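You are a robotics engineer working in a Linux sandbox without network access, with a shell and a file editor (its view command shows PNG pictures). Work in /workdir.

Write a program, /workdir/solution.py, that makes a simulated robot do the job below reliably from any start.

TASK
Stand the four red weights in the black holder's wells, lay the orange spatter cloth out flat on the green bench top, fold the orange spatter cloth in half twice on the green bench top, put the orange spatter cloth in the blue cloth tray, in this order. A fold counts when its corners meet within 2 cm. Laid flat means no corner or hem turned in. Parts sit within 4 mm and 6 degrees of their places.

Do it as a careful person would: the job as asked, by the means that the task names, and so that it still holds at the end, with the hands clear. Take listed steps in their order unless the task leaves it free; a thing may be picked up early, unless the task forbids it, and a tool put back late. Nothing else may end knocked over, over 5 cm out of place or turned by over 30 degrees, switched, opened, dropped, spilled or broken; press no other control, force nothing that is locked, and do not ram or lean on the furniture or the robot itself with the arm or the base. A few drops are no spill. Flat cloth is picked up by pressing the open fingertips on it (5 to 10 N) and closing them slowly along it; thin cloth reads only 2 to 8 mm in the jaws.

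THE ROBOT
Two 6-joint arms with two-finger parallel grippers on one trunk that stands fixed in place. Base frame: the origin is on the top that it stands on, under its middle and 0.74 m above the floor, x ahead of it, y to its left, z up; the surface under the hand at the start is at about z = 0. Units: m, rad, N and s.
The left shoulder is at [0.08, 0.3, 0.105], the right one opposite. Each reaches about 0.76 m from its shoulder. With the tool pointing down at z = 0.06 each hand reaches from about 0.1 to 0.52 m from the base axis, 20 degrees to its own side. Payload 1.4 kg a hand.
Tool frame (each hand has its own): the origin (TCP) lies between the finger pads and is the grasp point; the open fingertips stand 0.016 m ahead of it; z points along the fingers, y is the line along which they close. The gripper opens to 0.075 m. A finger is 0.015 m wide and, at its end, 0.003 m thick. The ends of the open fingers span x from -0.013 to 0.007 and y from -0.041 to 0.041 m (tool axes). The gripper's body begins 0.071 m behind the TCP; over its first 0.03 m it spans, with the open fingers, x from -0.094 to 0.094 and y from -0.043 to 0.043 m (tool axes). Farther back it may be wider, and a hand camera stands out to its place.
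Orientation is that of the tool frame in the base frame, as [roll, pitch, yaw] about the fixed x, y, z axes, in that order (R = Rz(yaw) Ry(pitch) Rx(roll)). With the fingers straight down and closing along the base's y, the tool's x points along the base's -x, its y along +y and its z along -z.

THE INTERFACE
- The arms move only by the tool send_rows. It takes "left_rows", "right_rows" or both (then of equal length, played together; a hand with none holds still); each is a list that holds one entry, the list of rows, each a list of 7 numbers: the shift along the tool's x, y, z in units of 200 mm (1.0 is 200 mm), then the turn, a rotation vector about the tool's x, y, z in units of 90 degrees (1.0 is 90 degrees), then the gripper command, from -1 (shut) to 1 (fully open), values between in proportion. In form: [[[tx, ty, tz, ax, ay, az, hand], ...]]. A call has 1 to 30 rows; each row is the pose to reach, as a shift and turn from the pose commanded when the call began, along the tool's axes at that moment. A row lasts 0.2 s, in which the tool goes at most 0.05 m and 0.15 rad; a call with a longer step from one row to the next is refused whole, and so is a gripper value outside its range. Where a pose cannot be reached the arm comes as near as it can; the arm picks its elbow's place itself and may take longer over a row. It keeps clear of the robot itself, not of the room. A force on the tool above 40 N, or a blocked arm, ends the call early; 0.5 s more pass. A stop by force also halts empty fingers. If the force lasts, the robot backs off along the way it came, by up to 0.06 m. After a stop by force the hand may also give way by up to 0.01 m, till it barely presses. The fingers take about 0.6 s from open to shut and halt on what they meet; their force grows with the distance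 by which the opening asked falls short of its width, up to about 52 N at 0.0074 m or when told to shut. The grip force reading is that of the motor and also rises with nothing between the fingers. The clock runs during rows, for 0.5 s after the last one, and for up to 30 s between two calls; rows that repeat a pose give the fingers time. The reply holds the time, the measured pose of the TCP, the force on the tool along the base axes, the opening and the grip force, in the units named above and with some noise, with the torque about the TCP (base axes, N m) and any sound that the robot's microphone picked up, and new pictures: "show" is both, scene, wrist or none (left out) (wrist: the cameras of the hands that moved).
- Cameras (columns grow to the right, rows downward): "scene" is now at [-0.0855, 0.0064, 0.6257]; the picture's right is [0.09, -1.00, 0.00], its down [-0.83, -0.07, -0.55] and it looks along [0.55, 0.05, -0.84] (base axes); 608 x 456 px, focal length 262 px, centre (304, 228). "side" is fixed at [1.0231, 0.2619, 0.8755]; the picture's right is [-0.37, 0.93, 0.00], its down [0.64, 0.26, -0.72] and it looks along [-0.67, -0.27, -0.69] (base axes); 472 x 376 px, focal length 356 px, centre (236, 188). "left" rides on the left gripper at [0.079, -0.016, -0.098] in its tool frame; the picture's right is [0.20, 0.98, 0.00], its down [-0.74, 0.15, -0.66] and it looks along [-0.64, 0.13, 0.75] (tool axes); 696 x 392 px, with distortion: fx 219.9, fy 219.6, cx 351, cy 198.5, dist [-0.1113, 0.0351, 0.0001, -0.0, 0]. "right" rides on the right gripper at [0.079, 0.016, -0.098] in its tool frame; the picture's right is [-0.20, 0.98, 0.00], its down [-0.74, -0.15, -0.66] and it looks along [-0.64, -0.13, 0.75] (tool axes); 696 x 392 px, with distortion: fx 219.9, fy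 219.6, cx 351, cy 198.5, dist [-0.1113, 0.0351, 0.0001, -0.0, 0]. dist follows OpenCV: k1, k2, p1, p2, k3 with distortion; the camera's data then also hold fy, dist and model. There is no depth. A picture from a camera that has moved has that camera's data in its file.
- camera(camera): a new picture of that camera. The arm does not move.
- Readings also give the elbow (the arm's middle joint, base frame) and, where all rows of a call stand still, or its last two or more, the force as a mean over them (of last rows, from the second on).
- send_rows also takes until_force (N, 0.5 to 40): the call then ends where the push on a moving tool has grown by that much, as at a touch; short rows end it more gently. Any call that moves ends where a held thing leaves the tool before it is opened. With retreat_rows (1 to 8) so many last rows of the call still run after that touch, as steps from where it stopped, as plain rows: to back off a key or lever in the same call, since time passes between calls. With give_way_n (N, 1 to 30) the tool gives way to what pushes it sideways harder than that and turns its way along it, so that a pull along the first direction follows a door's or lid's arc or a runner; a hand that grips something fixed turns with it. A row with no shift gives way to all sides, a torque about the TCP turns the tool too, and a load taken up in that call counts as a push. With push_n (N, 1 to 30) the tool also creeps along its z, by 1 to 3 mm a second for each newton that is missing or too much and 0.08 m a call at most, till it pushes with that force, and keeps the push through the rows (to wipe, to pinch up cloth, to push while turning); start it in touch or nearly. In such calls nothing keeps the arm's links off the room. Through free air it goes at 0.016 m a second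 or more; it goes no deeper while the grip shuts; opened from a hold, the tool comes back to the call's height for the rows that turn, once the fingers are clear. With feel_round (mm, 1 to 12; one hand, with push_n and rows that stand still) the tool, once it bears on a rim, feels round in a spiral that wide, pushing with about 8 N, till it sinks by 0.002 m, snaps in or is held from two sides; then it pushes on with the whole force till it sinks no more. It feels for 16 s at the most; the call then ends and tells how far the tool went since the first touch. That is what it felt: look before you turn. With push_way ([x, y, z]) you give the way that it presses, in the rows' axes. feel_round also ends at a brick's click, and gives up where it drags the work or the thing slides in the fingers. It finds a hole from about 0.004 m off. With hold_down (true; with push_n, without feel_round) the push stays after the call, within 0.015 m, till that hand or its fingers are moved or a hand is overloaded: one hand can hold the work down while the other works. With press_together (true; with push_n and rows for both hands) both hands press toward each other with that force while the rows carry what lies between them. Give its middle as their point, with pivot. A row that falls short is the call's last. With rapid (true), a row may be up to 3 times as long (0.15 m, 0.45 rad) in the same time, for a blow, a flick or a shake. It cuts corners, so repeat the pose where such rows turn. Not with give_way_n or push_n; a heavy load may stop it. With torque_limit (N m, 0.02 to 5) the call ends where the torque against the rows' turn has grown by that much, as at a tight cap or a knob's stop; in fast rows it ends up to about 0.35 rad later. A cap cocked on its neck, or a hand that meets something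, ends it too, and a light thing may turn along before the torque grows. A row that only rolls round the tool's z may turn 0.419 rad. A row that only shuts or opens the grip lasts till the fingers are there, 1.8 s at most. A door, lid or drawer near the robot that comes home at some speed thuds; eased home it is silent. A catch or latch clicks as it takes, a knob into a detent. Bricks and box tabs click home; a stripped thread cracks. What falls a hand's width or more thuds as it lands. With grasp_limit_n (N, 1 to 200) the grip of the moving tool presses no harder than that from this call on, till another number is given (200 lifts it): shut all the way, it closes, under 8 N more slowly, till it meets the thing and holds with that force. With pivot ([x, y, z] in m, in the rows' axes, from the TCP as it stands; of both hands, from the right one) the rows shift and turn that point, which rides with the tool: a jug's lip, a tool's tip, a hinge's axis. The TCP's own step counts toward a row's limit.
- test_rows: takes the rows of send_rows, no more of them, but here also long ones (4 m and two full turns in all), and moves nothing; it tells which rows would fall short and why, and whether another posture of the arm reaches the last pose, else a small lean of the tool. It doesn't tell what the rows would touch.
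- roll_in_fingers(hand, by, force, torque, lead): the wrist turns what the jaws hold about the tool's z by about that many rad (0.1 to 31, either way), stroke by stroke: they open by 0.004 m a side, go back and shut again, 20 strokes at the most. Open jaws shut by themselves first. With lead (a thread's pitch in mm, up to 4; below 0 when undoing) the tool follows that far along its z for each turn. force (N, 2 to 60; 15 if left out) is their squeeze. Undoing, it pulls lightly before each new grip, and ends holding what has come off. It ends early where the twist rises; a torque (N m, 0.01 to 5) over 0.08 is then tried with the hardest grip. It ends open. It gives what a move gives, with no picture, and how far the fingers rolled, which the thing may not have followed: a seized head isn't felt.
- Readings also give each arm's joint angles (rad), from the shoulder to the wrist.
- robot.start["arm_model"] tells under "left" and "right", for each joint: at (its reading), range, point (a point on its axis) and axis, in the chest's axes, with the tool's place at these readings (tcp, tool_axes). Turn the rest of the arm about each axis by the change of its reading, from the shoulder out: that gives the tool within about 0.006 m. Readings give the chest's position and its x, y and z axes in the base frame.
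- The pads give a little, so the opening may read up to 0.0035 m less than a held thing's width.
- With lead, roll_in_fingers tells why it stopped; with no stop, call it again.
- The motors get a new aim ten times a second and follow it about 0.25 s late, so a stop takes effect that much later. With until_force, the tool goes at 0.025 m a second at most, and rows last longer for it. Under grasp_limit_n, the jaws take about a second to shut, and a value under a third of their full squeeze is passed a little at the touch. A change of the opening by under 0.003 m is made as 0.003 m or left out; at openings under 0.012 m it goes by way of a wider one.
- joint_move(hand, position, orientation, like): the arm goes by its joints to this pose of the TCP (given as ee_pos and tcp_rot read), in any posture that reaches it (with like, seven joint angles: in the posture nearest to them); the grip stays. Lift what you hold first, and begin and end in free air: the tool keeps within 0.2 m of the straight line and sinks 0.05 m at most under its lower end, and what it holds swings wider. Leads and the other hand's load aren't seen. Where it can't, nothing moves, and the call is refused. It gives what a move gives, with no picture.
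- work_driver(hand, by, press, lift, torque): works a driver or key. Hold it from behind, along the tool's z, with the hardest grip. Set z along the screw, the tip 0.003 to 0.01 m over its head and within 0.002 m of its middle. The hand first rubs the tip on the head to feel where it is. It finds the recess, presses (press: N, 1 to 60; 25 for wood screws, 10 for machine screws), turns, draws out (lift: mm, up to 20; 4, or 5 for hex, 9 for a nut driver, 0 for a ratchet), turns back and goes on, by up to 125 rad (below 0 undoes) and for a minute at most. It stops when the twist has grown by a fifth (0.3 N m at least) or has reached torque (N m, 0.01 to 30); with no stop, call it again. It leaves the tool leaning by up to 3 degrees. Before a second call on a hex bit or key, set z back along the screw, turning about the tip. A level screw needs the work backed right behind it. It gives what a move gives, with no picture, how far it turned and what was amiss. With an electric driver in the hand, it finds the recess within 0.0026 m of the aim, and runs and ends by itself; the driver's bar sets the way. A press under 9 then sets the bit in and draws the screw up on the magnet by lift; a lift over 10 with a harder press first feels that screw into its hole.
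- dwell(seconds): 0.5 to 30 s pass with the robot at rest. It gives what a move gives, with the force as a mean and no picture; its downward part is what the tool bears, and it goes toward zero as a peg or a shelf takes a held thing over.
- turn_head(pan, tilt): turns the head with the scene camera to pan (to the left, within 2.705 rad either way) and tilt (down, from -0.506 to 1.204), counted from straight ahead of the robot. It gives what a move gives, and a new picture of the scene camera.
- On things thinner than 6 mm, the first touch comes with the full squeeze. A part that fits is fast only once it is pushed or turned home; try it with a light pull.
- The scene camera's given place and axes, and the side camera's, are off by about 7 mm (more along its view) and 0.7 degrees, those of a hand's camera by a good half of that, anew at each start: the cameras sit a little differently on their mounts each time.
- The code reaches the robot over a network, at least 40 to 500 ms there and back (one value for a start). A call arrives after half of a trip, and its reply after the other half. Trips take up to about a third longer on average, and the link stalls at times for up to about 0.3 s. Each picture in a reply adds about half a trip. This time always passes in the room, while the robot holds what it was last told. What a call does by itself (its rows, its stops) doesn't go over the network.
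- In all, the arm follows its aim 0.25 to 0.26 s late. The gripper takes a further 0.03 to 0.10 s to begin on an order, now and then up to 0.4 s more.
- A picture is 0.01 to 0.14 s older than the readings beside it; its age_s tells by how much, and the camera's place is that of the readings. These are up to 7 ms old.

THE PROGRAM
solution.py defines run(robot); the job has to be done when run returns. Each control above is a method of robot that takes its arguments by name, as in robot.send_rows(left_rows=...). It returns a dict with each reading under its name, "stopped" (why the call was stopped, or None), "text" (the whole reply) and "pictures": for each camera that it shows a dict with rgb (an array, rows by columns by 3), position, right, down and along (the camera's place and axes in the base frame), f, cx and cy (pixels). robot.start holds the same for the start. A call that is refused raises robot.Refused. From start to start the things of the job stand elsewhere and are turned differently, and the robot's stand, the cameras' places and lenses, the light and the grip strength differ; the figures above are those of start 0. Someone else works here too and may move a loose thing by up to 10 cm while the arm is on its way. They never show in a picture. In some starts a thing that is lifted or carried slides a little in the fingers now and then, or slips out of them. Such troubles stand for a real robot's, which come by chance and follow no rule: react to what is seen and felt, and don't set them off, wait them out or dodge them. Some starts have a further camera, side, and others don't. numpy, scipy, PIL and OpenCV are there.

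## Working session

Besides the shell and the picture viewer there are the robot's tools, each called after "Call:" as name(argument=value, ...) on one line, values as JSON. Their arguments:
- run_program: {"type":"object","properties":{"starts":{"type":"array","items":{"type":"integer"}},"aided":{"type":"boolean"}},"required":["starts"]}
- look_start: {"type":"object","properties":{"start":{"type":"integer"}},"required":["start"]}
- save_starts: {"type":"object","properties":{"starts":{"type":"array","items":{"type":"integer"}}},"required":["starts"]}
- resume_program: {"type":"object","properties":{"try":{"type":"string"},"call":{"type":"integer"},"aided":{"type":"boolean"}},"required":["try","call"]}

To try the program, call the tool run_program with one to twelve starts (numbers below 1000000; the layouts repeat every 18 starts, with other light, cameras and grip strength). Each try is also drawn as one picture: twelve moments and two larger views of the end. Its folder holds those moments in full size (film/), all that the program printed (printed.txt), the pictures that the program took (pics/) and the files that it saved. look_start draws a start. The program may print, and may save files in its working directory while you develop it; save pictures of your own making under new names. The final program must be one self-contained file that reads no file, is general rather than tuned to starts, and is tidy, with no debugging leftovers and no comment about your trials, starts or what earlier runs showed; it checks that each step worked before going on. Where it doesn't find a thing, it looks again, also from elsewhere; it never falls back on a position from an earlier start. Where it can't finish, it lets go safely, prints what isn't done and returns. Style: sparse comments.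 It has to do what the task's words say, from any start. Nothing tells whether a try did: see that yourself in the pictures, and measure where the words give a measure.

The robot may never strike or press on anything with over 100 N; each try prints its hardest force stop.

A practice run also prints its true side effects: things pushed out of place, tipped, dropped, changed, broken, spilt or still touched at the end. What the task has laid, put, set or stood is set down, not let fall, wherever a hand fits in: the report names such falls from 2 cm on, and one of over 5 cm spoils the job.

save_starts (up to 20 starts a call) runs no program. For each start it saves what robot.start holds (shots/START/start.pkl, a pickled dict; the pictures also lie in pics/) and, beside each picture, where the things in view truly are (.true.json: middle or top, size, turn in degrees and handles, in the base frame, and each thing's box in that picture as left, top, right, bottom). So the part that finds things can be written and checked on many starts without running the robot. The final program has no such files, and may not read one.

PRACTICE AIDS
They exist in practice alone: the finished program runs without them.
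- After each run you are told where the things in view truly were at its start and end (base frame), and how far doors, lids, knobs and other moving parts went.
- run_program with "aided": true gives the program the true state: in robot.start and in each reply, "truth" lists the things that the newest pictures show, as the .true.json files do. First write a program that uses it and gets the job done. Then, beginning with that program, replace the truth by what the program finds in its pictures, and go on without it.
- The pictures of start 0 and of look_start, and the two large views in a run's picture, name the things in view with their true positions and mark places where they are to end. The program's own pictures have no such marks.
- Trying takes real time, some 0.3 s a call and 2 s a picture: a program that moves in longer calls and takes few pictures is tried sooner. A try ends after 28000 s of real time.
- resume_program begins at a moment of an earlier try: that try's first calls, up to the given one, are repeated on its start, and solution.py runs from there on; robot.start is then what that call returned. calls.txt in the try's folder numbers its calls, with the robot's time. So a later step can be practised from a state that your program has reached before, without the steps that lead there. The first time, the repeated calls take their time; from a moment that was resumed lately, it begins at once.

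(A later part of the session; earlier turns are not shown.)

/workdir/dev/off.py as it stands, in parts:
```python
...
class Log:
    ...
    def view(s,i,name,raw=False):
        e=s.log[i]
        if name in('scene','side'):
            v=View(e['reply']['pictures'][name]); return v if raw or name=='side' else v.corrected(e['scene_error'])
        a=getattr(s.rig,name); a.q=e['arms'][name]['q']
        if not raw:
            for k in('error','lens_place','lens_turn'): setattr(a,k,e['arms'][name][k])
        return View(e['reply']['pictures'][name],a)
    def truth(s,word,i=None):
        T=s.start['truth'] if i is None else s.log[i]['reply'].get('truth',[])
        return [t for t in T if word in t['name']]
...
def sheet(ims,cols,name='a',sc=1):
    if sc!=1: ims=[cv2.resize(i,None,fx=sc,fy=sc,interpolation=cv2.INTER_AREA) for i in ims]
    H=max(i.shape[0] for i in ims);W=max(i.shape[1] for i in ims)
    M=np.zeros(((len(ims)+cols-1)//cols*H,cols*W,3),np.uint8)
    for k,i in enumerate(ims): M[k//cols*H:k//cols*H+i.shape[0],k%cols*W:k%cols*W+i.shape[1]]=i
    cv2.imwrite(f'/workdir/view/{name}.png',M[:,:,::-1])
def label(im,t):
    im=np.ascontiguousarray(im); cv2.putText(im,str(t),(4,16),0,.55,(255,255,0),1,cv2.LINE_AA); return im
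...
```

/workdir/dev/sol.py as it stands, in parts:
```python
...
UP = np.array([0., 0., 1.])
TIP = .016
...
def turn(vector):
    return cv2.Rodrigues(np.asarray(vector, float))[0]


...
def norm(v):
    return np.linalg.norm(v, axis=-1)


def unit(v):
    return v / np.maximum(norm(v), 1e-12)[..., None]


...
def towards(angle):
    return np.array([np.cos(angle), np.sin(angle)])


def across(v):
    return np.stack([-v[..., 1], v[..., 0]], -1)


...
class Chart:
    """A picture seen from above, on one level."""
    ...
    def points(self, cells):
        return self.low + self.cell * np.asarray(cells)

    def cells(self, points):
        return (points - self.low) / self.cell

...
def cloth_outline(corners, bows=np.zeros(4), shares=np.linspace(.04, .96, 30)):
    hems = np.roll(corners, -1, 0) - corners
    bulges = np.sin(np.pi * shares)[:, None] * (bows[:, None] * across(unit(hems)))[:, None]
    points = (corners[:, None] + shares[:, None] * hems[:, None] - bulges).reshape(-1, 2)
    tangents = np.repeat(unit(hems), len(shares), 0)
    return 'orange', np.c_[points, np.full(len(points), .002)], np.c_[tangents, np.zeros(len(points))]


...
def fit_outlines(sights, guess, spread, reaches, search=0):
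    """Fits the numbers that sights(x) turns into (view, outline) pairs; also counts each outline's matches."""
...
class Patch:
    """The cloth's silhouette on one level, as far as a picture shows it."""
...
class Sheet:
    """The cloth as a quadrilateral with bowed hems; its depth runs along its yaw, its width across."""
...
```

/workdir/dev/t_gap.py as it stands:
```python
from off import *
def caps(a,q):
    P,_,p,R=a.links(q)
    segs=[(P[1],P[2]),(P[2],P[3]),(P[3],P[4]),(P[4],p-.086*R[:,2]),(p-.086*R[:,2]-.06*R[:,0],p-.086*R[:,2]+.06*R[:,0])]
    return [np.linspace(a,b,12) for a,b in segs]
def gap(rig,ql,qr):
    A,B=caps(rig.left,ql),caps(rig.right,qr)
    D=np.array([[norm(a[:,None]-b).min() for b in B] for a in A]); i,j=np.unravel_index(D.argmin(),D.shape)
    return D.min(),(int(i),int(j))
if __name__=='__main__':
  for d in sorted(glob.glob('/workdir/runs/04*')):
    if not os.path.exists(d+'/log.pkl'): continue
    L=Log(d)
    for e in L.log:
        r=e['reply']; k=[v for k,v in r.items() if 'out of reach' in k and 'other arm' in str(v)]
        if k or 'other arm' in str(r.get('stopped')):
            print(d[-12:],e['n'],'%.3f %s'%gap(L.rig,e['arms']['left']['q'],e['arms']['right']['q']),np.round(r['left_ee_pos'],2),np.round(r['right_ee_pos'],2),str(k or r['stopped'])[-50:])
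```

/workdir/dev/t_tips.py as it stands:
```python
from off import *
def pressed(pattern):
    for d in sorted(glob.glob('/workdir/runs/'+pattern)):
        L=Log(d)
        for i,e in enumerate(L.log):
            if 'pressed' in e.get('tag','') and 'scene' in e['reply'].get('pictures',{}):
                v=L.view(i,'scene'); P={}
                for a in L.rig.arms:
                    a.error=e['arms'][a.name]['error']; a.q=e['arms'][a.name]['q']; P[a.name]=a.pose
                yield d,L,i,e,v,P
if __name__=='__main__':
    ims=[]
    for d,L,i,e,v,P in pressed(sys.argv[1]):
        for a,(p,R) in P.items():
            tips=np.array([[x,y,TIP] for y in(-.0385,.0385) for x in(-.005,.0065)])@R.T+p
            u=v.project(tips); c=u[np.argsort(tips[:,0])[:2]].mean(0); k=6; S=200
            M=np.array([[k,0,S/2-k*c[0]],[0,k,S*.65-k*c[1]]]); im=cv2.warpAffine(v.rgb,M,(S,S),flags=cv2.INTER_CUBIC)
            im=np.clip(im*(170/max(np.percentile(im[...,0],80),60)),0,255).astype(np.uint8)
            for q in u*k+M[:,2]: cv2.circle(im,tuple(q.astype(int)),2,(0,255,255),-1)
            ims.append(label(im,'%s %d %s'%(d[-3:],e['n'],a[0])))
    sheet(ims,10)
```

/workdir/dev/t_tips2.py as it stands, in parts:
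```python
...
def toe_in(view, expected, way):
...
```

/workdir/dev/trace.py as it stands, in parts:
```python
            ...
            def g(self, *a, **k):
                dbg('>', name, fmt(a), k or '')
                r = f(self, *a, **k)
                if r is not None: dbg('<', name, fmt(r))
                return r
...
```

```bash
cd /workdir/dev; grep -h "PRESSED" ../runs/050*/dbg.txt | sed 's/.*PRESSED//' | python3 -c "
import sys,re,numpy as np
M={'left':[],'right':[]}
for l in sys.stdin:
    a=l.split()[0]; M[a].append([float(x) for x in re.findall(r'-?\d+\.\d*',l)])
for a,m in M.items():
    m=np.array(m); print(a,len(m),m.mean(0).round(1),m.std(0).round(1),np.percentile(np.hypot(m[:,0],m[:,1]),[50,90]))
"; python3 t_tips2.py '050*' | tail -30; cat debug.py | head -80; cat t_all.py | head -90
```

```text
left 79 [0.8 0.1 0.2 0.6] [2.4 1.2 2.  2. ] [2.12132034 3.40898981]
right 93 [ 0.4 -0.9  0.5 -0.7] [1.7 1.4 3.3 2.5] [2.10950231 3.4215639 ]
s/050144 146 F1 predicted [-2. -1.] end [[2, -1], [3, -4]] drift [[-5, -6], [-1, 5]] [-1.9 -0.2]
s/050144 170 F2 predicted [-1.  5.] end [[-5, -6], [-1, -1]] drift [[-3, -2], [-1, 8]] 
s/050146 180 F1 predicted [-5. -5.] end [[-19, 10], [2, 11]] drift [[-10, -13], [-5, 5]] [-1.1 -1. ]
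s/050146 205 F2 predicted [ 32. -15.] end [[-25, 120], [61, -115]] drift [[-9, -11], [-11, -7]] 
s/050147 185 F1 predicted [  1. -20.] end [[8, -12], [-11, -12]] drift [[-4, -6], [-3, 4]] [-1.1 -0.5]
s/050147 263 F1 predicted [2. 4.] end [[8, 2], [-2, -8]] drift [[-2, -5], [-2, 5]] [-1.  -0.8]
s/050148 250 F1 predicted [2. 1.] end [[1, 2], [2, 2]] drift [[-5, -7], [-2, 2]] [-0.7 -3.7]
s/050149 184 F1 predicted [-11.  -4.] end [[1, -2], [0, -3]] drift [[-10, -9], [-5, 5]] [-1.7  0.5]
s/050149 208 F2 predicted [ 2. 28.] end [[33, 23], [32, 19]] drift [[-13, -12], [-6, 6]] 
s/050150 143 F1 predicted [-2. -4.] end [[-15, 9], [-1, 6]] drift [[-2, -6], [-6, 8]] [-0.8 -2.2]
s/050151 164 F1 predicted [-5.  6.] end [[0, -2], [3, -5]] drift [[-14, -11], [-4, 2]] [-0.2 -1.6]
s/050151 189 F2 predicted [23. 11.] end [[24, -26], [35, -27]] drift [[-14, -11], [-5, 6]] 
s/050152 226 F1 predicted [-2. -1.] end [[1, -10], [-3, -9]] drift [[-5, -12], [0, 9]] [-0.2 -1.6]
s/050152 250 F2 predicted [-7.  3.] end [[-3, 7], [-32, 33]] drift [[-3, -9], [-1, 6]] 
s/050153 228 F1 predicted [32. -4.] end [[28, -21], [1, -16]] drift [[-2, -9], [-5, 8]] [-0.8 -0.8]
s/050154 116 F1 predicted [18.  4.] end [[32, -2], [30, -4]] drift [[-9, -8], [-1, 7]] [ 3.7 -0.8]
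s/050154 198 F1 predicted [21. -2.] end [[33, -12], [-4, -16]] drift [[-9, -8], [-2, 5]] [-1.7 -0.7]
s/050154 269 F1 predicted [16.  0.] end [[14, -6], [-3, -14]] drift [[-9, -9], [-1, 5]] [-0.7 -0.8]
s/050155 290 F1 predicted [-2.  2.] end [[2, -3], [0, -4]] drift [[-5, -1], [-3, 4]] [-3.4 -0.2]
3.5966436916378575 7.673053242649105 7.996783029417173


# ================================================================ development only
import pickle as _pk, time as _tm, traceback as _tb
_LOG = []; _OUT = open('dbg.txt', 'w'); _T = {'t': 0., 'truth': None, 'n': 0}
np.set_printoptions(suppress=True, linewidth=200, precision=4)
def dbg(*a):
    print('[%d %.0f]' % (_T['n'], _T['t']), *a, file=_OUT, flush=True)
def truth(word):
    return [t for t in (_T['truth'] or []) if word in t['name']]
def tcloth():
    t = truth('spatter')
    return (np.array(t[0]['own_corners']), t[0]['lies_open']) if t else (None, None)
_call = Rig.call
def _logged(self, name, **kw):
    r = _call(self, name, **kw)
    _T['n'] += 1; _T['t'] = r.get('t', _T['t'])
    if r.get('truth'): _T['truth'] = r['truth']
    st = {a.name: dict(q=a.q, goal_q=a.goal_q, error=a.error, lens_place=a.lens_place, lens_turn=a.lens_turn, way=a.way, aim=a.aim, jaw=a.jaw, press=a.press) for a in self.arms}
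    _LOG.append(dict(n=_T['n'], name=name, kw={k: v for k, v in kw.items() if not k.endswith('_rows')}, reply=r, arms=st, scene_error=self.scene_error, wall=_tm.time()))
    if r.get('stopped'): dbg('STOPPED', r['stopped'])
    for k in r:
        if 'out of reach' in k: dbg('REACH', k[:5], r[k])
    txt = r.get('text', '')
    for line in txt.split('\n'):
        if name not in ('camera', 'test_rows') and not line.startswith(('t:', 'left', 'right', 'chest', 'head', 'stopped')): dbg('TEXT', line)
    return r
Rig.call = _logged
def save_log(robot):
    _pk.dump(dict(start=robot.start, log=_LOG), open('log.pkl', 'wb'))
def guarded(f):
    def g(robot):
        _T['truth'] = robot.start.get('truth'); t0 = _tm.time()
        try:
            f(robot)
        except Exception:
            dbg(_tb.format_exc()); print(_tb.format_exc()[-400:])
        finally:
            dbg('real', round(_tm.time() - t0)); save_log(robot)
    return g
_BENCH = []
_binit = Bench.__init__
def _bi(self, rig): _binit(self, rig); _BENCH.append(self)
Bench.__init__ = _bi
_save = save_log
def save_log(robot):
    b = _BENCH[-1] if _BENCH else None
    extra = dict(holder=b.holder, tray=b.tray) if b else {}
    _pk.dump(dict(start=globals().get('_START', robot.start), log=_LOG, **extra), open('log.pkl', 'wb'))

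_play = Rig.play
def _played(self, tracks, *a):
    try: _play(self, tracks, *a)
    finally:
        _LOG[-1]['after'] = {a.name: dict(q=a.q, goal_q=a.goal_q, error=a.error, lens_place=a.lens_place, lens_turn=a.lens_turn, way=a.way, aim=a.aim, jaw=a.jaw, press=a.press) for a in self.arms}
    for a in tracks:
        if norm(a.pose[0] - a.goal[0]) > .014: dbg('SHORT', a.name, 'goal', a.goal[0], 'is', a.pose[0])
Rig.play = _played
def tag(t):
    _LOG[-1]['tag'] = '%d %s' % (_T['n'], t)
def snap(rig, t, cams=('scene',)):
    if not globals().get('SNAP', True): return
    views = rig.views
    for cam in cams:
        if cam == 'side' and 'side' not in globals().get('_START', rig.robot.start)['pictures']: continue
        rig.call('camera', camera=cam); tag(t)
    rig.views = views
    c, o = tcloth()
    if c is not None: dbg('   true', t, np.round(c, 3).tolist(), o)
def after(cls, name, f):
    g = getattr(cls, name)
    def h(self, *a, **k):
        r = g(self, *a, **k); f(self, r, *a, **k); return r
    setattr(cls, name, h)
def before(cls, name, f):
    g = getattr(cls, name)
    def h(self, *a, **k):
        f(self, *a, **k); return g(self, *a, **k)
    setattr(cls, name, h)
"""reach of all cloth steps on all layouts, against a fake robot"""
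from t_gap import *
from lay import LAY
import time
L=Log('/workdir/runs/032_start4'); rig=L.rig
for a in rig.arms: a.error[:]=0
worst=[0]
def call(name,**kw):
    for a in rig.arms: a.q=a.goal_q; a.width=W[0]
    rig.views={a:None for a in rig.arms}
    return {'stopped':None}
W=[.0025]
rig.call=call
_c=Arm.command
def command(self,p,R,press):
    worst[0]=max(worst[0],self.solve(p,R,self.goal_q,.03)[1]); r=_c(self,p,R,press); Q[self.name].append(self.goal_q); return r
Q={'left':[],'right':[]}; G=[(1,0)]
_m=Rig.move
def move(s,plans,*a,**k):
    for v in Q.values(): v.clear()
    _m(s,plans,*a,**k)
    if len(plans)==2: G[0]=min([G[0]]+[gap(rig,a,b) for a,b in zip(Q['left'],Q['right'])])
Rig.move=move
Arm.command=command
class S:
    def __init__(s,c,yaw,size):
        s.centre=np.array(c[:2]); s.yaw=yaw; s.corners=square(s.centre,s.yaw,size); s.bows=np.zeros(4); s.depths=np.full(2,size[0]); s.widths=np.full(2,size[1])
    def drift(s,*a): return np.zeros(2)
    def turned_in(s,*a): return 0
last=[0]; _s=Hands.stroke; info=['']
def stroke(s,arm,path,spots,*a):
    last[0]=path; P=_s(s,arm,path,spots,*a)
    if P:
        sp=(P[0][0]-path[0][:2])@turn(UP*path[0][2])[:2,:2]
        info[0]+=' %s(%.0f,%.0f)h%.1f..%.1f l%.1f'%(arm.name[0],*(1000*sp),bearing(-P[0][1][:,0]),bearing(-P[-1][1][:,0]),max(np.arccos(-R[2,2]) for _,R in P))
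    else: info[0]+=' x'
    return P
Hands.stroke=stroke
for k in map(int,sys.argv[1:]) if sys.argv[1:] else range(18):
    b=Bench(rig); b.holder,b.tray,b.edge=np.array(LAY[k]['holder']),np.array(LAY[k]['tray']),LAY[k]['far']-.005; b.holder_arm,b.tray_arm=rig.right,rig.left; b.survey=lambda:None
    for a in rig.arms: a.obstacles=b.obstacles
    c=Cloth(rig,b); out=['%d'%k]; t=time.time()
    def do(n,f):
        rig.park(*rig.arms); worst[0]=0; info[0]=''; G[0]=(1,0)
        try: f(); out.append(n+info[0]+(' gap %.3f%s'%G[0] if G[0][0]<.135 else '')+(' MISS %.3f'%worst[0] if worst[0]>.002 else ''))
        except Stopped as e: out.append(n+' !'+str(e))
    W[0]=.0025
    do('back',lambda:c.draw(at(c.place+[.1,0],0),at(c.place-[.015,0],0)))
    do('F1',lambda:c.fold(S(c.place,0,(.41,.41))))
    do('turn',lambda:c.turn_strip(S([b.edge-.175,c.place[1]],0,(.205,.415))))
    P=last[0]; out.append('room %.3f'%min(b.room(cloth_outline(square(p,p[2],(.41,.205)))[1][:,:2]) for p in P)); c.shifts=0
    do('F2',lambda:c.fold(S(P[-1],0,(.41,.205))))
    do('line',lambda:c.line_up(S([b.edge-.175,P[-1][1]],0,(.205,.205))))
    P=last[0]; W[0]=.011; s=S(P[-1],nearest_side(P[-1][2],0),(.205,.205))
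    do('stow',lambda:(c.line_up(s) and print('again'),c.stow(s)))
    print(' | '.join(out),'%.0fs'%(time.time()-t),flush=True)
```

```bash
cd /workdir/dev; python3 t_folds.py '050*'
```

```text
144 141 F1 diag 10 aim near-far [4, 4] miss [[2, 0], [2, -1]] drift [[-6, -4], [-4, 4]] held ['0.0023', '0.0023']
       pinched near moved [[32, 3], [29, -3]] far moved [[-37, 3], [-36, -5]]
       hanging near-far [[-17, -7, -5], [-3, -10, -7]]
       end near-far [[2, -1], [3, -4]]
144 163 F2  aim near-far [6, 5] miss [[1, -4], [1, 0]] drift [[-5, -4], [-6, 7]] held ['0.0043', '0.0047']
       pinched near moved [[30, -2], [30, -2]] far moved [[-33, 1], [-33, 1]]
       hanging near-far [[-3, -5, 1], [-7, -1, -7]]
       end near-far [[-5, -6], [-1, -1]]
146 173 F1 diag 3 aim near-far [9, 8] miss [[1, 0], [1, -1]] drift [[-9, -12], [-5, 4]] held ['0.0026', '0.0026']
       pinched near moved [[34, 1], [31, 0]] far moved [[-18, 0], [-35, -4]]
       hanging near-far [[-30, 11, 16], [-35, 18, -5]]
       end near-far [[-19, 10], [2, 11]]
146 200 F2  aim near-far [51, 7] miss [[1, -2], [2, 0]] drift [[-24, -9], [-6, 2]] held ['0.0118', '0.0044']
       pinched near moved [[26, -2], [28, -1]] far moved [[-28, -4], [-31, -2]]
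       hanging near-far [[-19, 118, 39], [-20, -68, -45]]
       end near-far [[-25, 120], [61, -115]]
147 179 F1 diag 5 aim near-far [6, -19] miss [[0, 1], [0, 0]] drift [[-6, -5], [5, 5]] held ['0.0025', '0.0025']
       pinched near moved [[36, 6], [43, -2]] far moved [[-37, 0], [-42, -8]]
       hanging near-far [[-7, -12, -6], [-6, -13, 16]]
       end near-far [[8, -12], [-11, -12]]
147 257 F1 diag 6 aim near-far [8, 2] miss [[1, 1], [-1, -1]] drift [[-5, -4], [-5, 3]] held ['0.0025', '0.0025']
       pinched near moved [[32, 5], [35, -3]] far moved [[-33, 5], [-34, -4]]
       hanging near-far [[-25, -7, -9], [-2, -7, -2]]
       end near-far [[8, 2], [-2, -8]]
148 243 F1 diag 11 aim near-far [13, 3] miss [[0, 0], [2, -1]] drift [[-7, -4], [-6, 3]] held ['0.0033', '0.0026']
       pinched near moved [[40, 3], [35, -2]] far moved [[-29, -1], [-34, -5]]
       hanging near-far [[-5, 4, -2], [-13, 11, 3]]
       end near-far [[1, 2], [2, 2]]
149 177 F1 diag 0 aim near-far [4, 8] miss [[0, 0], [2, 0]] drift [[-6, -9], [-7, 5]] held ['0.0032', '0.0032']
       pinched near moved [[27, -1], [26, -5]] far moved [[-37, 7], [-29, 4]]
       hanging near-far [[-15, -2, -2], [-12, 0, 5]]
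       end near-far [[1, -2], [0, -3]]
149 202 F2  aim near-far [23, 45] miss [[1, -1], [2, 0]] drift [[-14, -12], [-20, 10]] held ['0.004', '0.004']
       pinched near moved [[38, -3], [44, -7]] far moved [[-35, -9], [-35, -9]]
       hanging near-far [[-6, 23, -39], [-26, 14, -40]]
       end near-far [[33, 23], [32, 19]]
150 137 F1 diag 8 aim near-far [4, 6] miss [[1, 1], [2, -1]] drift [[-4, -6], [-7, 2]] held ['0.0026', '0.0034']
       pinched near moved [[49, 7], [28, 6]] far moved [[-32, 2], [-36, -7]]
       hanging near-far [[-1, 7, 10], [-9, 11, -3]]
       end near-far [[-15, 9], [-1, 6]]
151 158 F1 diag 9 aim near-far [23, 15] miss [[2, 0], [0, -1]] drift [[-13, -9], [-8, 2]] held ['0.0033', '0.0026']
       pinched near moved [[30, 3], [34, -5]] far moved [[-34, 4], [-33, -2]]
       hanging near-far [[-16, -6, 0], [1, -3, -4]]
       end near-far [[0, -2], [3, -5]]
151 182 F2  aim near-far [51, 17] miss [[0, -2], [0, -2]] drift [[-24, -10], [-11, 2]] held ['0.0044', '0.0048']
       pinched near moved [[28, -2], [29, -3]] far moved [[-36, 9], [-40, 10]]
       hanging near-far [[-20, -27, -31], [-10, -26, -44]]
       end near-far [[24, -26], [35, -27]]
152 220 F1 diag 14 aim near-far [3, 3] miss [[0, 1], [0, -1]] drift [[-5, -7], [-2, 4]] held ['0.0021', '0.0027']
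       pinched near moved [[17, -8], [43, -21]] far moved [[-15, -5], [-37, -12]]
       hanging near-far [[-11, -18, -6], [-22, -9, 10]]
       end near-far [[1, -10], [-3, -9]]
152 243 F2  aim near-far [3, 7] miss [[0, -1], [2, -2]] drift [[-2, -8], [-5, 6]] held ['0.0041', '0.0048']
       pinched near moved [[29, 3], [33, 4]] far moved [[-30, -7], [-21, -13]]
       hanging near-far [[-8, 0, -5], [-13, 27, 28]]
       end near-far [[-3, 7], [-32, 33]]
153 221 F1 diag 16 aim near-far [38, 6] miss [[2, 0], [1, 0]] drift [[-19, -7], [-5, 6]] held ['0.0034', '0.0027']
       pinched near moved [[37, 9], [32, 1]] far moved [[-32, 1], [-33, -3]]
       hanging near-far [[-2, -19, -28], [-5, -16, -3]]
       end near-far [[28, -21], [1, -16]]
154 110 F1 diag 13 aim near-far [34, 18] miss [[0, 1], [-1, -1]] drift [[-17, -6], [-4, 4]] held ['0.0024', '0.0024']
       pinched near moved [[30, 7], [26, -15]] far moved [[-39, 5], [-35, 3]]
       hanging near-far [[-30, -11, -33], [-16, -8, -31]]
       end near-far [[32, -2], [30, -4]]
154 191 F1 diag 4 aim near-far [37, 0] miss [[1, 0], [1, 0]] drift [[-19, -7], [-3, 3]] held ['0.0032', '0.0032']
       pinched near moved [[28, -2], [37, -12]] far moved [[-38, 3], [-31, -1]]
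       hanging near-far [[-41, -18, -28], [-2, -13, 6]]
       end near-far [[33, -12], [-4, -16]]
154 263 F1 diag 0 aim near-far [31, 3] miss [[0, 2], [1, -1]] drift [[-16, -6], [-4, 3]] held ['0.0095', '0.0028']
       pinched near moved [[27, -6], [49, -20]] far moved [[-31, 0], [-33, -4]]
       hanging near-far [[-33, -10, -12], [-9, -20, 2]]
       end near-far [[14, -6], [-3, -14]]
155 284 F1 diag 14 aim near-far [5, -1] miss [[1, -2], [0, -1]] drift [[-7, 0], [-4, 5]] held ['0.0027', '0.0027']
       pinched near moved [[33, 2], [31, -7]] far moved [[-30, 5], [-35, -8]]
       hanging near-far [[-8, -8, -5], [-8, -8, -1]]
       end near-far [[2, -3], [0, -4]]
```

```bash
cd /workdir/dev; cat off.py; cat t_zoom.py; cat t_gap.py | head -30
```

```text
from sol import *
import sol,pickle,glob,os,sys
np.set_printoptions(suppress=True,linewidth=200,precision=4)
class Log:
    def __init__(s,d):
        L=pickle.load(open(d+'/log.pkl','rb')); s.start=L['start']; s.log=L['log']
        class R: start=L['start']
        s.holder,s.tray=L.get('holder'),L.get('tray')
        s.rig=Rig(R)
    def pics(s,name):
        return [i for i,e in enumerate(s.log) if name in e['reply'].get('pictures',{})]
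    def view(s,i,name,raw=False):
        e=s.log[i]
        if name in('scene','side'):
            v=View(e['reply']['pictures'][name]); return v if raw or name=='side' else v.corrected(e['scene_error'])
        a=getattr(s.rig,name); a.q=e['arms'][name]['q']
        if not raw:
            for k in('error','lens_place','lens_turn'): setattr(a,k,e['arms'][name][k])
        return View(e['reply']['pictures'][name],a)
    def truth(s,word,i=None):
        T=s.start['truth'] if i is None else s.log[i]['reply'].get('truth',[])
        return [t for t in T if word in t['name']]
def draw(v,outs,sc=1,flip=None):
    im=cv2.resize(v.rgb,None,fx=sc,fy=sc,interpolation=cv2.INTER_CUBIC) if sc!=1 else v.rgb.copy()
    for o in outs:
        for u in v.project(o if isinstance(o,np.ndarray) else o[1]):
            if np.abs(u).max()<5000: cv2.circle(im,tuple(np.round((u+.5)*sc-.5).astype(int)),1,(255,255,0),-1)
    return im[::-1,::-1].copy() if (hasattr(v,'q') if flip is None else flip) else im
def sheet(ims,cols,name='a',sc=1):
    if sc!=1: ims=[cv2.resize(i,None,fx=sc,fy=sc,interpolation=cv2.INTER_AREA) for i in ims]
    H=max(i.shape[0] for i in ims);W=max(i.shape[1] for i in ims)
    M=np.zeros(((len(ims)+cols-1)//cols*H,cols*W,3),np.uint8)
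    for k,i in enumerate(ims): M[k//cols*H:k//cols*H+i.shape[0],k%cols*W:k%cols*W+i.shape[1]]=i
    cv2.imwrite(f'/workdir/view/{name}.png',M[:,:,::-1])
def label(im,t):
    im=np.ascontiguousarray(im); cv2.putText(im,str(t),(4,16),0,.55,(255,255,0),1,cv2.LINE_AA); return im
def tagged(dirs,crop=None,cams=None,tags=None,sc=1,name='a',cols=None):
    rows=[]
    for d in dirs:
        L=Log(d); row=[]
        for i,e in enumerate(L.log):
            if 'tag' not in e or (tags and not any(e['tag'].startswith(t) for t in tags)): continue
            for cam in e['reply'].get('pictures',{}):
                if cams and cam not in cams: continue
                v=L.view(i,cam); im=v.rgb.copy()
                T=[t for t in e['reply'].get('truth',[]) if 'spatter' in t['name']]
                im=np.clip(im*(120/max(np.median(im[...,1]),60)),0,255).astype(np.uint8)
                P=v.project(np.array(T[0]['own_corners'])) if T else []
                if cam in('left','right'): im=im[::-1,::-1].copy(); P=np.array(im.shape[1::-1])-1-P if len(P) else P; box=(180,90,520,392)
                elif cam=='scene': box=(134,60,474,362)
                else:
                    u=v.project(np.array([.36,0,.15])).astype(int); x=np.clip(u[0]-135,0,im.shape[1]-270); y=np.clip(u[1]-120,0,im.shape[0]-240); box=(x,y,x+270,y+240)
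                k=340*sc/(box[2]-box[0]); im=cv2.resize(im[box[1]:box[3],box[0]:box[2]],None,fx=k,fy=k,interpolation=cv2.INTER_CUBIC if k>=1 else cv2.INTER_AREA)
                for j,p in enumerate(P):
                    if np.abs(p).max()<3000:
                        q=((p-box[:2]+.5)*k).astype(int); cv2.circle(im,tuple(q),1,(255,255,255),-1); cv2.putText(im,str(j),tuple(q+[3,-3]),0,.4,(255,255,255),1)
                row.append(label(im,d.split('start')[-1]+' '+e['tag']))
        rows.append(row)
    n=cols or max(map(len,rows))
    sheet([im for r in rows for im in r+[np.zeros((2,2,3),np.uint8)]*(-len(r)%n)],n,name)
"""pictures cropped round the cloth: t_zoom.py DIR:lo:hi[:tags[:cams]] ... ; env HALF, COLS"""
from off import *
half=float(os.environ.get('HALF',.19)); S=int(os.environ.get('S',330)); ims=[]
for a in sys.argv[1:]:
    a=a.split(':'); L=Log('/workdir/runs/'+a[0]); pre=a[3] if len(a)>3 else ''; cams=a[4].split(',') if len(a)>4 else ('scene',)
    for cam in cams:
      for i,e in enumerate(L.log):
        if not int(a[1])<=e['n']<=int(a[2]) or pre and not any(p in e.get('tag','') for p in pre.split(',')): continue
        if cam not in e['reply'].get('pictures',{}): continue
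        v=L.view(i,cam); T=[t for t in e['reply'].get('truth',[]) if 'spatter' in t['name']]
        if not T: continue
        c=np.array(T[0]['centre']); u=v.project(c); r=half*v.focal[0]/((c-v.place)@v.axes[2]); k=S/2/r
        M=np.array([[k,0,S/2-k*u[0]],[0,k,S/2-k*u[1]]]); im=cv2.warpAffine(v.rgb,M,(S,S),flags=cv2.INTER_CUBIC)
        im=np.clip(im*(120/max(np.median(im[...,1]),60)),0,255).astype(np.uint8)
        P=v.project(np.array(T[0]['own_corners']))*k+M[:,2]
        if cam in('left','right'): im=im[::-1,::-1].copy(); P=S-1-P
        for j,p in enumerate(P):
            if np.abs(p).max()<3000: cv2.circle(im,tuple(p.astype(int)),1,(255,255,255),-1)
        ims.append(label(im,'%s %s'%(a[0].split('start')[1],e.get('tag',e['n']))))
sheet(ims[:24],int(os.environ.get('COLS',5)))
from off import *
def caps(a,q):
    P,_,p,R=a.links(q)
    segs=[(P[1],P[2]),(P[2],P[3]),(P[3],P[4]),(P[4],p-.086*R[:,2]),(p-.086*R[:,2]-.06*R[:,0],p-.086*R[:,2]+.06*R[:,0])]
    return [np.linspace(a,b,12) for a,b in segs]
def gap(rig,ql,qr):
    A,B=caps(rig.left,ql),caps(rig.right,qr)
    D=np.array([[norm(a[:,None]-b).min() for b in B] for a in A]); i,j=np.unravel_index(D.argmin(),D.shape)
    return D.min(),(int(i),int(j))
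if __name__=='__main__':
  for d in sorted(glob.glob('/workdir/runs/04*')):
    if not os.path.exists(d+'/log.pkl'): continue
    L=Log(d)
    for e in L.log:
        r=e['reply']; k=[v for k,v in r.items() if 'out of reach' in k and 'other arm' in str(v)]
        if k or 'other arm' in str(r.get('stopped')):
            print(d[-12:],e['n'],'%.3f %s'%gap(L.rig,e['arms']['left']['q'],e['arms']['right']['q']),np.round(r['left_ee_pos'],2),np.round(r['right_ee_pos'],2),str(k or r['stopped'])[-50:])
```

```bash
cd /workdir/dev; cat > t_layers.py <<'E'
"""strip / packet seen from above by the scene camera, contrast stretched, with true corners"""
from off import *
ims=[]
for d in sorted(sum((glob.glob('/workdir/runs/'+a) for a in sys.argv[1:]),[])):
    L=Log(d); last=0
    for i,e in enumerate(L.log):
        if 'extra' not in e: continue
        f=e['extra']['folds']
        if f>last:
            v=L.view(i,'scene'); C=np.array(L.truth('spatter',i)[0]['own_corners']); c=Patch(v).points.mean(0)
            ch=Chart(v,.002,.001,c-[.14,.25],c+[.14,.25]); im=cv2.remap(v.rgb,ch.pixels,None,cv2.INTER_CUBIC).astype(float)
            m=ch['orange']>.9; g=im[...,0]+im[...,1]; md=np.median(g[m]); g=np.clip(128+(g-md)/md*600,0,255).astype(np.uint8)
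            im=np.dstack([g]*3)
            for p in ch.cells(C[:,:2]): cv2.circle(im,tuple(p.astype(int)),2,(255,0,0),-1)
            ims.append(label(np.ascontiguousarray(im.transpose(1,0,2)[::-1,::-1]),'%s %d f%d'%(d[-3:],e['n'],f)))
        last=f
sheet(ims[:18],3)
E
python3 t_layers.py '050*'
```

```text
(no output)
```

View /workdir/view/a.png

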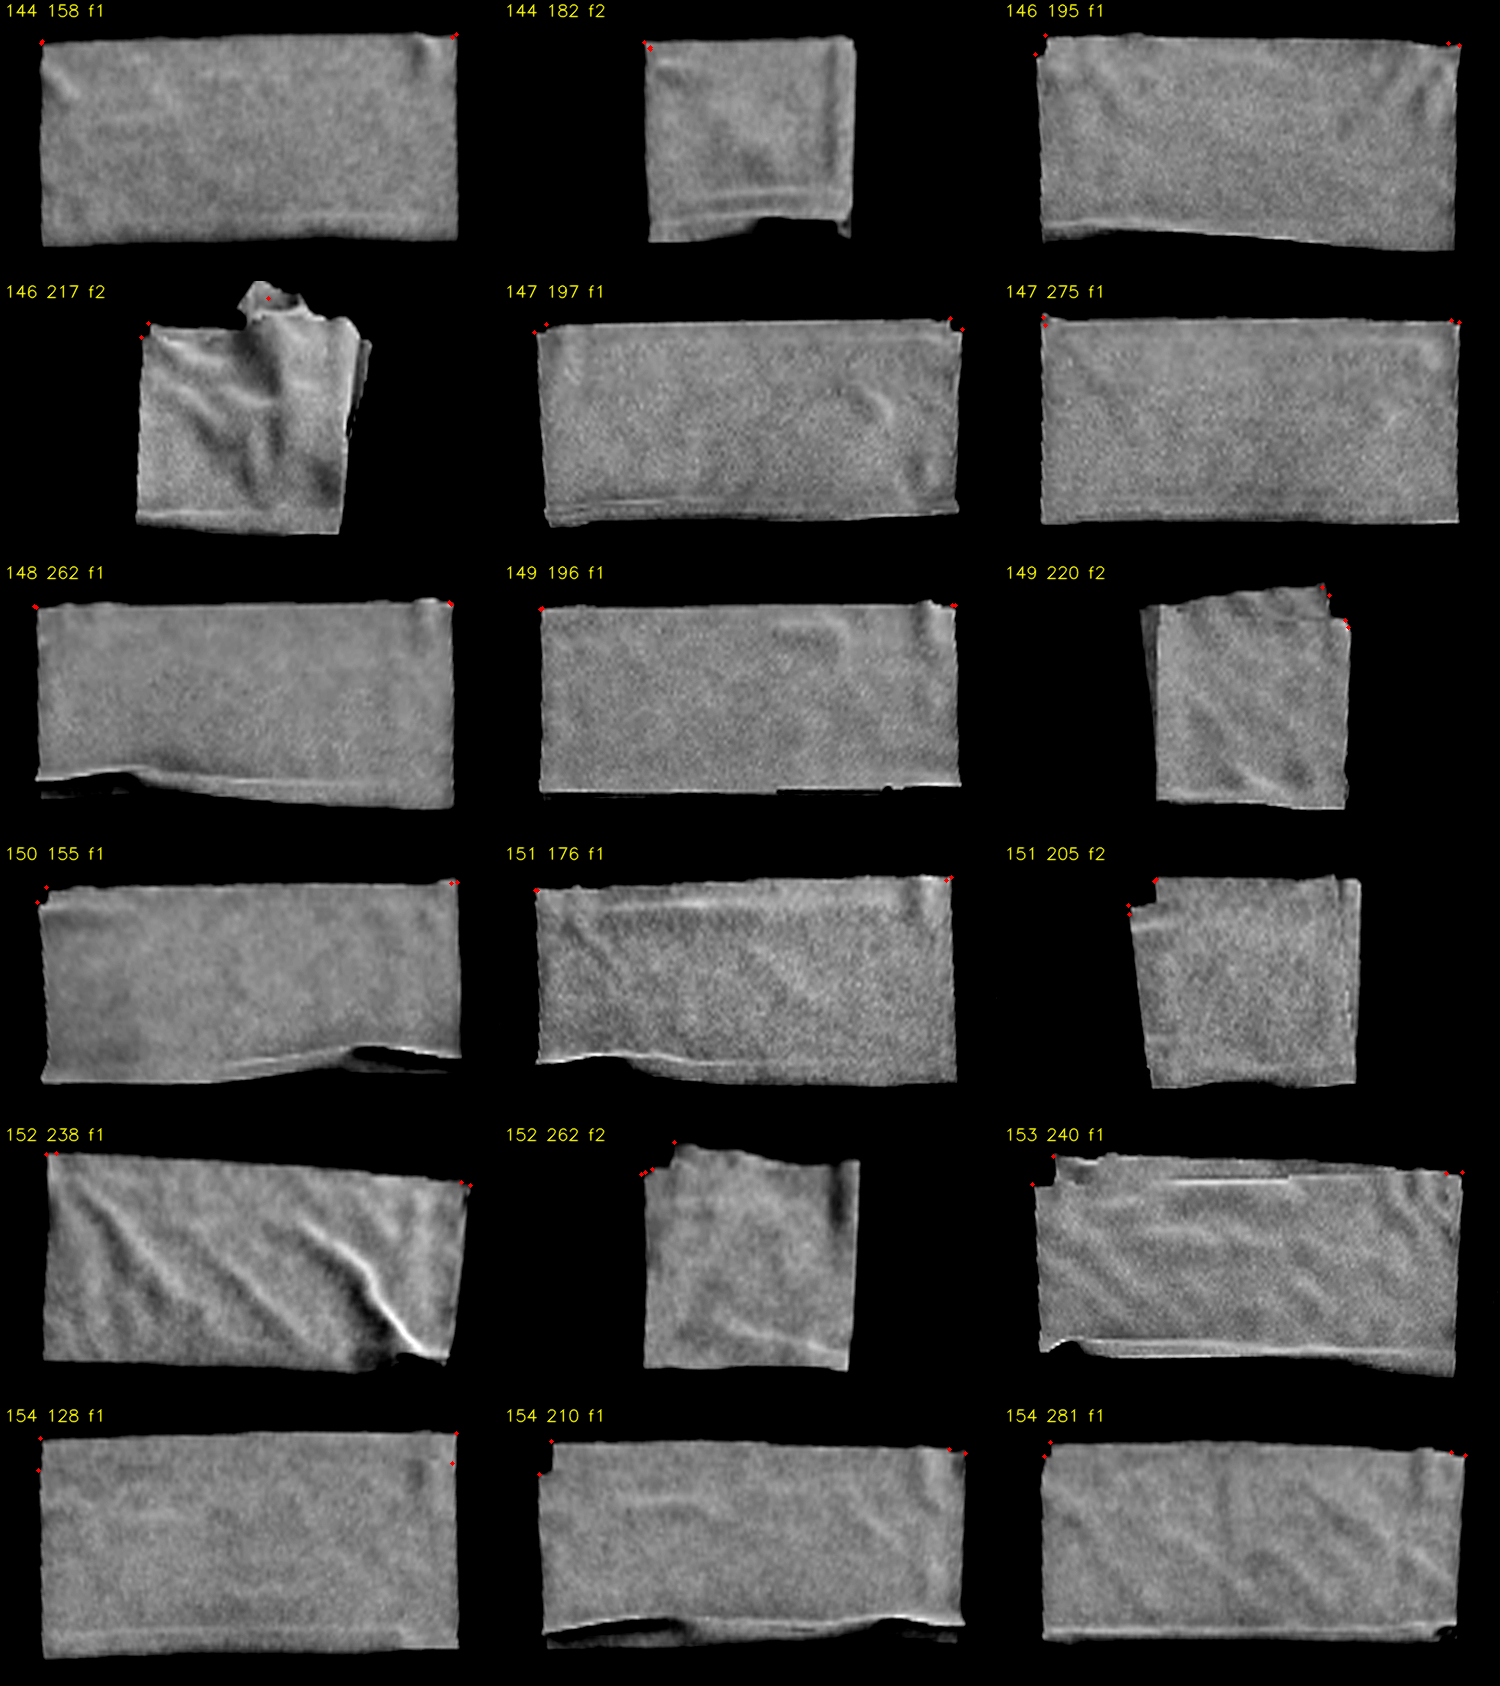

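```bash
cd /workdir/dev; cat > t_tips3.py <<'E'
from t_tips2 import *
def follow(s,view):
    def moved(x): return s.centre+x[:2]+(s.corners-s.centre)@turn(UP*x[2])[:2,:2].T
    x,c=fit_outlines(lambda x:[(view,cloth_outline(moved(x),s.bows))],np.zeros(3),np.array([.005,.005,.02]),(5,2))
    return x,c[0],moved(x)
rows=[]
for pat in sys.argv[1:]:
    for d,L,i,e,v,P in pressed(pat):
        i0=max(k for k in range(i) if 'extra' in L.log[k]); i1=[k for k in range(i,len(L.log)) if 'extra' in L.log[k]]
        if not i1: continue
        tc=lambda k:np.array([t for t in L.log[k]['reply']['truth'] if 'spatter' in t['name']][0]['own_corners'])
        C0,C1=tc(i0),tc(i1[0]); v0=L.view(i0,'scene'); s=Sheet(v0,Patch(v0)); way=towards(s.yaw)
        near=np.argsort(C0[:,0])[:2]; far=np.argsort(C0[:,0])[2:]; near=near[np.argsort(-C0[near,1])]; far=far[np.argsort(-C0[far,1])]
        two=s.widths.mean()<.3; x,cnt,K=follow(s,v); pts=[]
        for a,(p,R) in P.items():
            c=(p+R@[.001-.006*np.clip(R[2,0]/.08,-1,1),0,TIP])[:2]; w=unit(R[:2,1])*np.sign(R[0,1])
            m=toe_in(v,c-.0405*w,w); pts.append(c+m if m is not None else np.full(2,np.nan))
        pts=np.array(pts)
        def mids(K): return [2000*(pts[0]-K[2:].mean(0))@way,2000*(pts[1]-K[:2].mean(0))@way]
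        def reflect(K):
            n=across(unit(pts[0]-pts[1])); A=K[[3,0]]; return 1000*((A-2*((A-pts[0])@n)[:,None]*n)-K[[2,1]])
        n=across(unit(pts[0]-pts[1])); A=C0[near,:2]; T=1000*((A-2*((A-pts[0])@n)[:,None]*n)-C0[far,:2])
        E=1000*(C1[near]-C1[far])[:,:2]; I=lambda a:np.round(a).astype(int).tolist()
        print(d[-12:-9]+d[-3:],e['n'],'F2' if two else 'F1','follow',np.round(1000*x,1),cnt,'mids',I(np.nan_to_num(mids(s.corners))),I(np.nan_to_num(mids(K))),'reflect',I(np.nan_to_num(reflect(K))),'true refl',I(np.nan_to_num(T)),'END',I(E),'skew',round(1000*(norm(K[0]-K[2])-norm(K[1]-K[3]))))
E
python3 t_tips3.py '04*' '050*'
```

```text
040126 269 F1 follow [-0.1  0.1 -0.1] 78 mids [31, 12] [31, 12] reflect [[32, -22], [11, -11]] true refl [[27, -20], [6, -12]] END [[18, -18], [-15, -18]] skew 7
040127 144 F1 follow [0.  0.  0.5] 79 mids [29, 32] [29, 32] reflect [[30, -6], [32, 1]] true refl [[25, -6], [32, -1]] END [[1, -5], [1, -4]] skew 6
040127 166 F1 follow [ 0.1 -0.4 -9.2] 56 mids [154, -158] [150, -154] reflect [[-148, -388], [-281, 437]] true refl [[14, 67], [13, 76]] END [[9, -1], [-6, 4]] skew 0
040128 147 F1 follow [-0.1  0.1  0. ] 76 mids [20, 16] [20, 16] reflect [[20, -8], [15, -10]] true refl [[18, -6], [14, -11]] END [[1, -10], [-10, -13]] skew 8
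040128 169 F1 follow [-0.1  0.   0.1] 67 mids [0, 0] [0, 0] reflect [[0, 0], [0, 0]] true refl [[0, 0], [0, 0]] END [[-14, 4], [10, 25]] skew -13
040129 141 F1 follow [-0.  -0.2 -0.5] 74 mids [20, 36] [20, 36] reflect [[20, -2], [37, 2]] true refl [[19, -1], [35, 0]] END [[-17, 1], [2, 1]] skew 12
040129 163 F1 follow [ 1.5  2.1 25.4] 51 mids [0, 0] [0, 0] reflect [[0, 0], [0, 0]] true refl [[0, 0], [0, 0]] END [[34, 49], [28, 29]] skew 7
040131 147 F1 follow [-0.2  0.1 -0.8] 77 mids [28, 28] [28, 29] reflect [[27, -12], [28, -9]] true refl [[18, -7], [26, -8]] END [[1, -3], [0, -6]] skew 11
040131 168 F1 follow [ 0.6 -0.2 -2.7] 65 mids [178, -154] [176, -154] reflect [[-260, -358], [-141, 462]] true refl [[56, -19], [57, -10]] END [[-5, 3], [8, 3]] skew -4
040135 303 F1 follow [-0.  -0.   0.1] 79 mids [30, 46] [31, 46] reflect [[30, 4], [47, 9]] true refl [[31, 6], [47, 6]] END [[1, 10], [27, 5]] skew 6
040140 115 F1 follow [ 0.1 -0.1  2. ] 84 mids [33, 32] [34, 31] reflect [[34, -11], [31, -10]] true refl [[28, -11], [28, -14]] END [[0, -9], [2, -5]] skew 11
040140 137 F1 follow [ 2.2 -2.  -7.2] 72 mids [0, -149] [0, -150] reflect [[0, 0], [0, 0]] true refl [[0, 0], [0, 0]] END [[-7, 9], [-35, 20]] skew -1
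040143 296 F1 follow [-0.2 -0.4 -1.5] 76 mids [31, 32] [31, 33] reflect [[31, -15], [31, -16]] true refl [[24, -12], [35, -19]] END [[-1, -4], [1, -8]] skew 18
040143 318 F1 follow [-0.1  0.2  0.2] 82 mids [-152, 141] [-152, 141] reflect [[-300, -416], [-135, 402]] true refl [[2, -67], [7, -56]] END [[-17, -3], [0, -11]] skew 2
041140 117 F1 follow [-0.1  0.3  0.8] 84 mids [0, 0] [0, 0] reflect [[1, -9], [-1, -8]] true refl [[-5, -10], [-5, -13]] END [[0, -8], [2, -6]] skew 11
041140 163 F1 follow [ 1.5 -2.  -8.1] 71 mids [0, -148] [0, -148] reflect [[0, 0], [0, 0]] true refl [[0, 0], [0, 0]] END [[-12, 9], [-33, 10]] skew 0
043140 117 F1 follow [-0.1  0.1  0.3] 83 mids [-1, 1] [-1, 1] reflect [[-1, -7], [1, -7]] true refl [[-6, -9], [-3, -12]] END [[0, -5], [2, -8]] skew 11
043140 146 F2 follow [ 0.  -0.6 -1.8] 75 mids [-7, -5] [-8, -5] reflect [[-8, -6], [-6, -9]] true refl [[-10, -5], [-7, -3]] END [[-386, 12], [-373, 13]] skew 8
044140 117 F1 follow [-0.1  0.1  0.3] 83 mids [-1, 1] [-1, 1] reflect [[-1, -7], [1, -7]] true refl [[-6, -9], [-3, -12]] END [[0, -8], [2, -6]] skew 11
045140 144 F2 follow [-0.1 -0.2 -2.7] 91 mids [13, -8] [13, -7] reflect [[13, -21], [-11, -21]] true refl [[-13, -23], [-13, -22]] END [[-18, -15], [-1, -2]] skew -3
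050144 146 F1 follow [ 0.   0.  -0.3] 78 mids [-2, -1] [-2, -1] reflect [[-2, -6], [-1, -4]] true refl [[-7, -3], [-3, -7]] END [[2, -1], [3, -4]] skew 8
050144 170 F2 follow [-0.3 -1.1 -5.1] 83 mids [-1, 5] [-1, 7] reflect [[-2, 5], [7, 4]] true refl [[-4, 3], [3, 3]] END [[-5, -6], [-1, -1]] skew 4
050146 180 F1 follow [-0.1  0.1  0.5] 79 mids [-5, -5] [-5, -5] reflect [[-4, 6], [-5, 2]] true refl [[-9, 7], [-4, 5]] END [[-19, 10], [2, 11]] skew -5
050146 205 F2 follow [ 0.6  1.3 11.1] 78 mids [32, -15] [33, -18] reflect [[31, -51], [-26, -44]] true refl [[29, -46], [24, -65]] END [[-25, 120], [61, -115]] skew -9
050147 185 F1 follow [-0.  -0.1 -0.8] 70 mids [1, -20] [0, -20] reflect [[3, -20], [-21, -15]] true refl [[2, -18], [-25, -17]] END [[8, -12], [-11, -12]] skew 8
050147 263 F1 follow [-0.1  0.2  0.3] 75 mids [2, 4] [2, 4] reflect [[3, -11], [4, -6]] true refl [[4, -5], [-2, -11]] END [[8, 2], [-2, -8]] skew 13
050148 250 F1 follow [ 0.1 -0.1  0.3] 79 mids [2, 1] [2, 1] reflect [[2, -2], [1, 1]] true refl [[4, 0], [-3, 9]] END [[1, 2], [2, 2]] skew -1
050149 184 F1 follow [0.  0.6 0.3] 78 mids [-11, -4] [-11, -4] reflect [[-11, 5], [-3, 9]] true refl [[-14, 4], [-7, 5]] END [[1, -2], [0, -3]] skew -3
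050149 208 F2 follow [ 0.1 -0.5 -2.7] 82 mids [2, 28] [1, 29] reflect [[-4, 35], [29, 34]] true refl [[31, 33], [27, 32]] END [[33, 23], [32, 19]] skew 2
050150 143 F1 follow [-0.1 -0.2 -0.1] 84 mids [-2, -4] [-2, -4] reflect [[-2, 1], [-4, 5]] true refl [[-2, 3], [-8, 3]] END [[-15, 9], [-1, 6]] skew -5
050151 164 F1 follow [ 0.  -0.  -0.5] 78 mids [-5, 6] [-5, 6] reflect [[-5, 1], [7, 4]] true refl [[-7, 2], [8, 1]] END [[0, -2], [3, -5]] skew 5
050151 189 F2 follow [ 0.  -0.6 -0.9] 83 mids [23, 11] [23, 11] reflect [[23, -15], [10, 2]] true refl [[22, -14], [26, -12]] END [[24, -26], [35, -27]] skew -6
050152 226 F1 follow [0.  0.1 1.6] 76 mids [-2, -1] [-2, -1] reflect [[-3, -13], [-2, -7]] true refl [[-4, -12], [-2, -7]] END [[1, -10], [-3, -9]] skew 14
050152 250 F2 follow [ 0.6  1.2 10.9] 85 mids [-7, 3] [-6, 0] reflect [[-7, 7], [1, 1]] true refl [[-5, 11], [-5, 14]] END [[-3, 7], [-32, 33]] skew 3
050153 228 F1 follow [-0.   0.5  1.3] 81 mids [32, -4] [32, -5] reflect [[33, -35], [-9, -26]] true refl [[29, -37], [-8, -27]] END [[28, -21], [1, -16]] skew 12
050154 116 F1 follow [-0. -0. -0.] 75 mids [18, 4] [18, 4] reflect [[16, -23], [3, 1]] true refl [[17, -23], [17, -3]] END [[32, -2], [30, -4]] skew 2
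050154 198 F1 follow [-0.1  0.3  1.8] 79 mids [21, -2] [22, -3] reflect [[22, -15], [-4, -5]] true refl [[17, -13], [-6, -5]] END [[33, -12], [-4, -16]] skew -5
050154 269 F1 follow [-0.2  0.1  0.2] 80 mids [16, 0] [17, 0] reflect [[17, -17], [-1, -7]] true refl [[15, -12], [-2, -6]] END [[14, -6], [-3, -14]] skew 3
050155 290 F1 follow [-0.3 -0.4 -2.1] 66 mids [-2, 2] [-3, 3] reflect [[-3, -12], [2, -7]] true refl [[-7, -8], [-8, -12]] END [[2, -3], [0, -4]] skew 17
```

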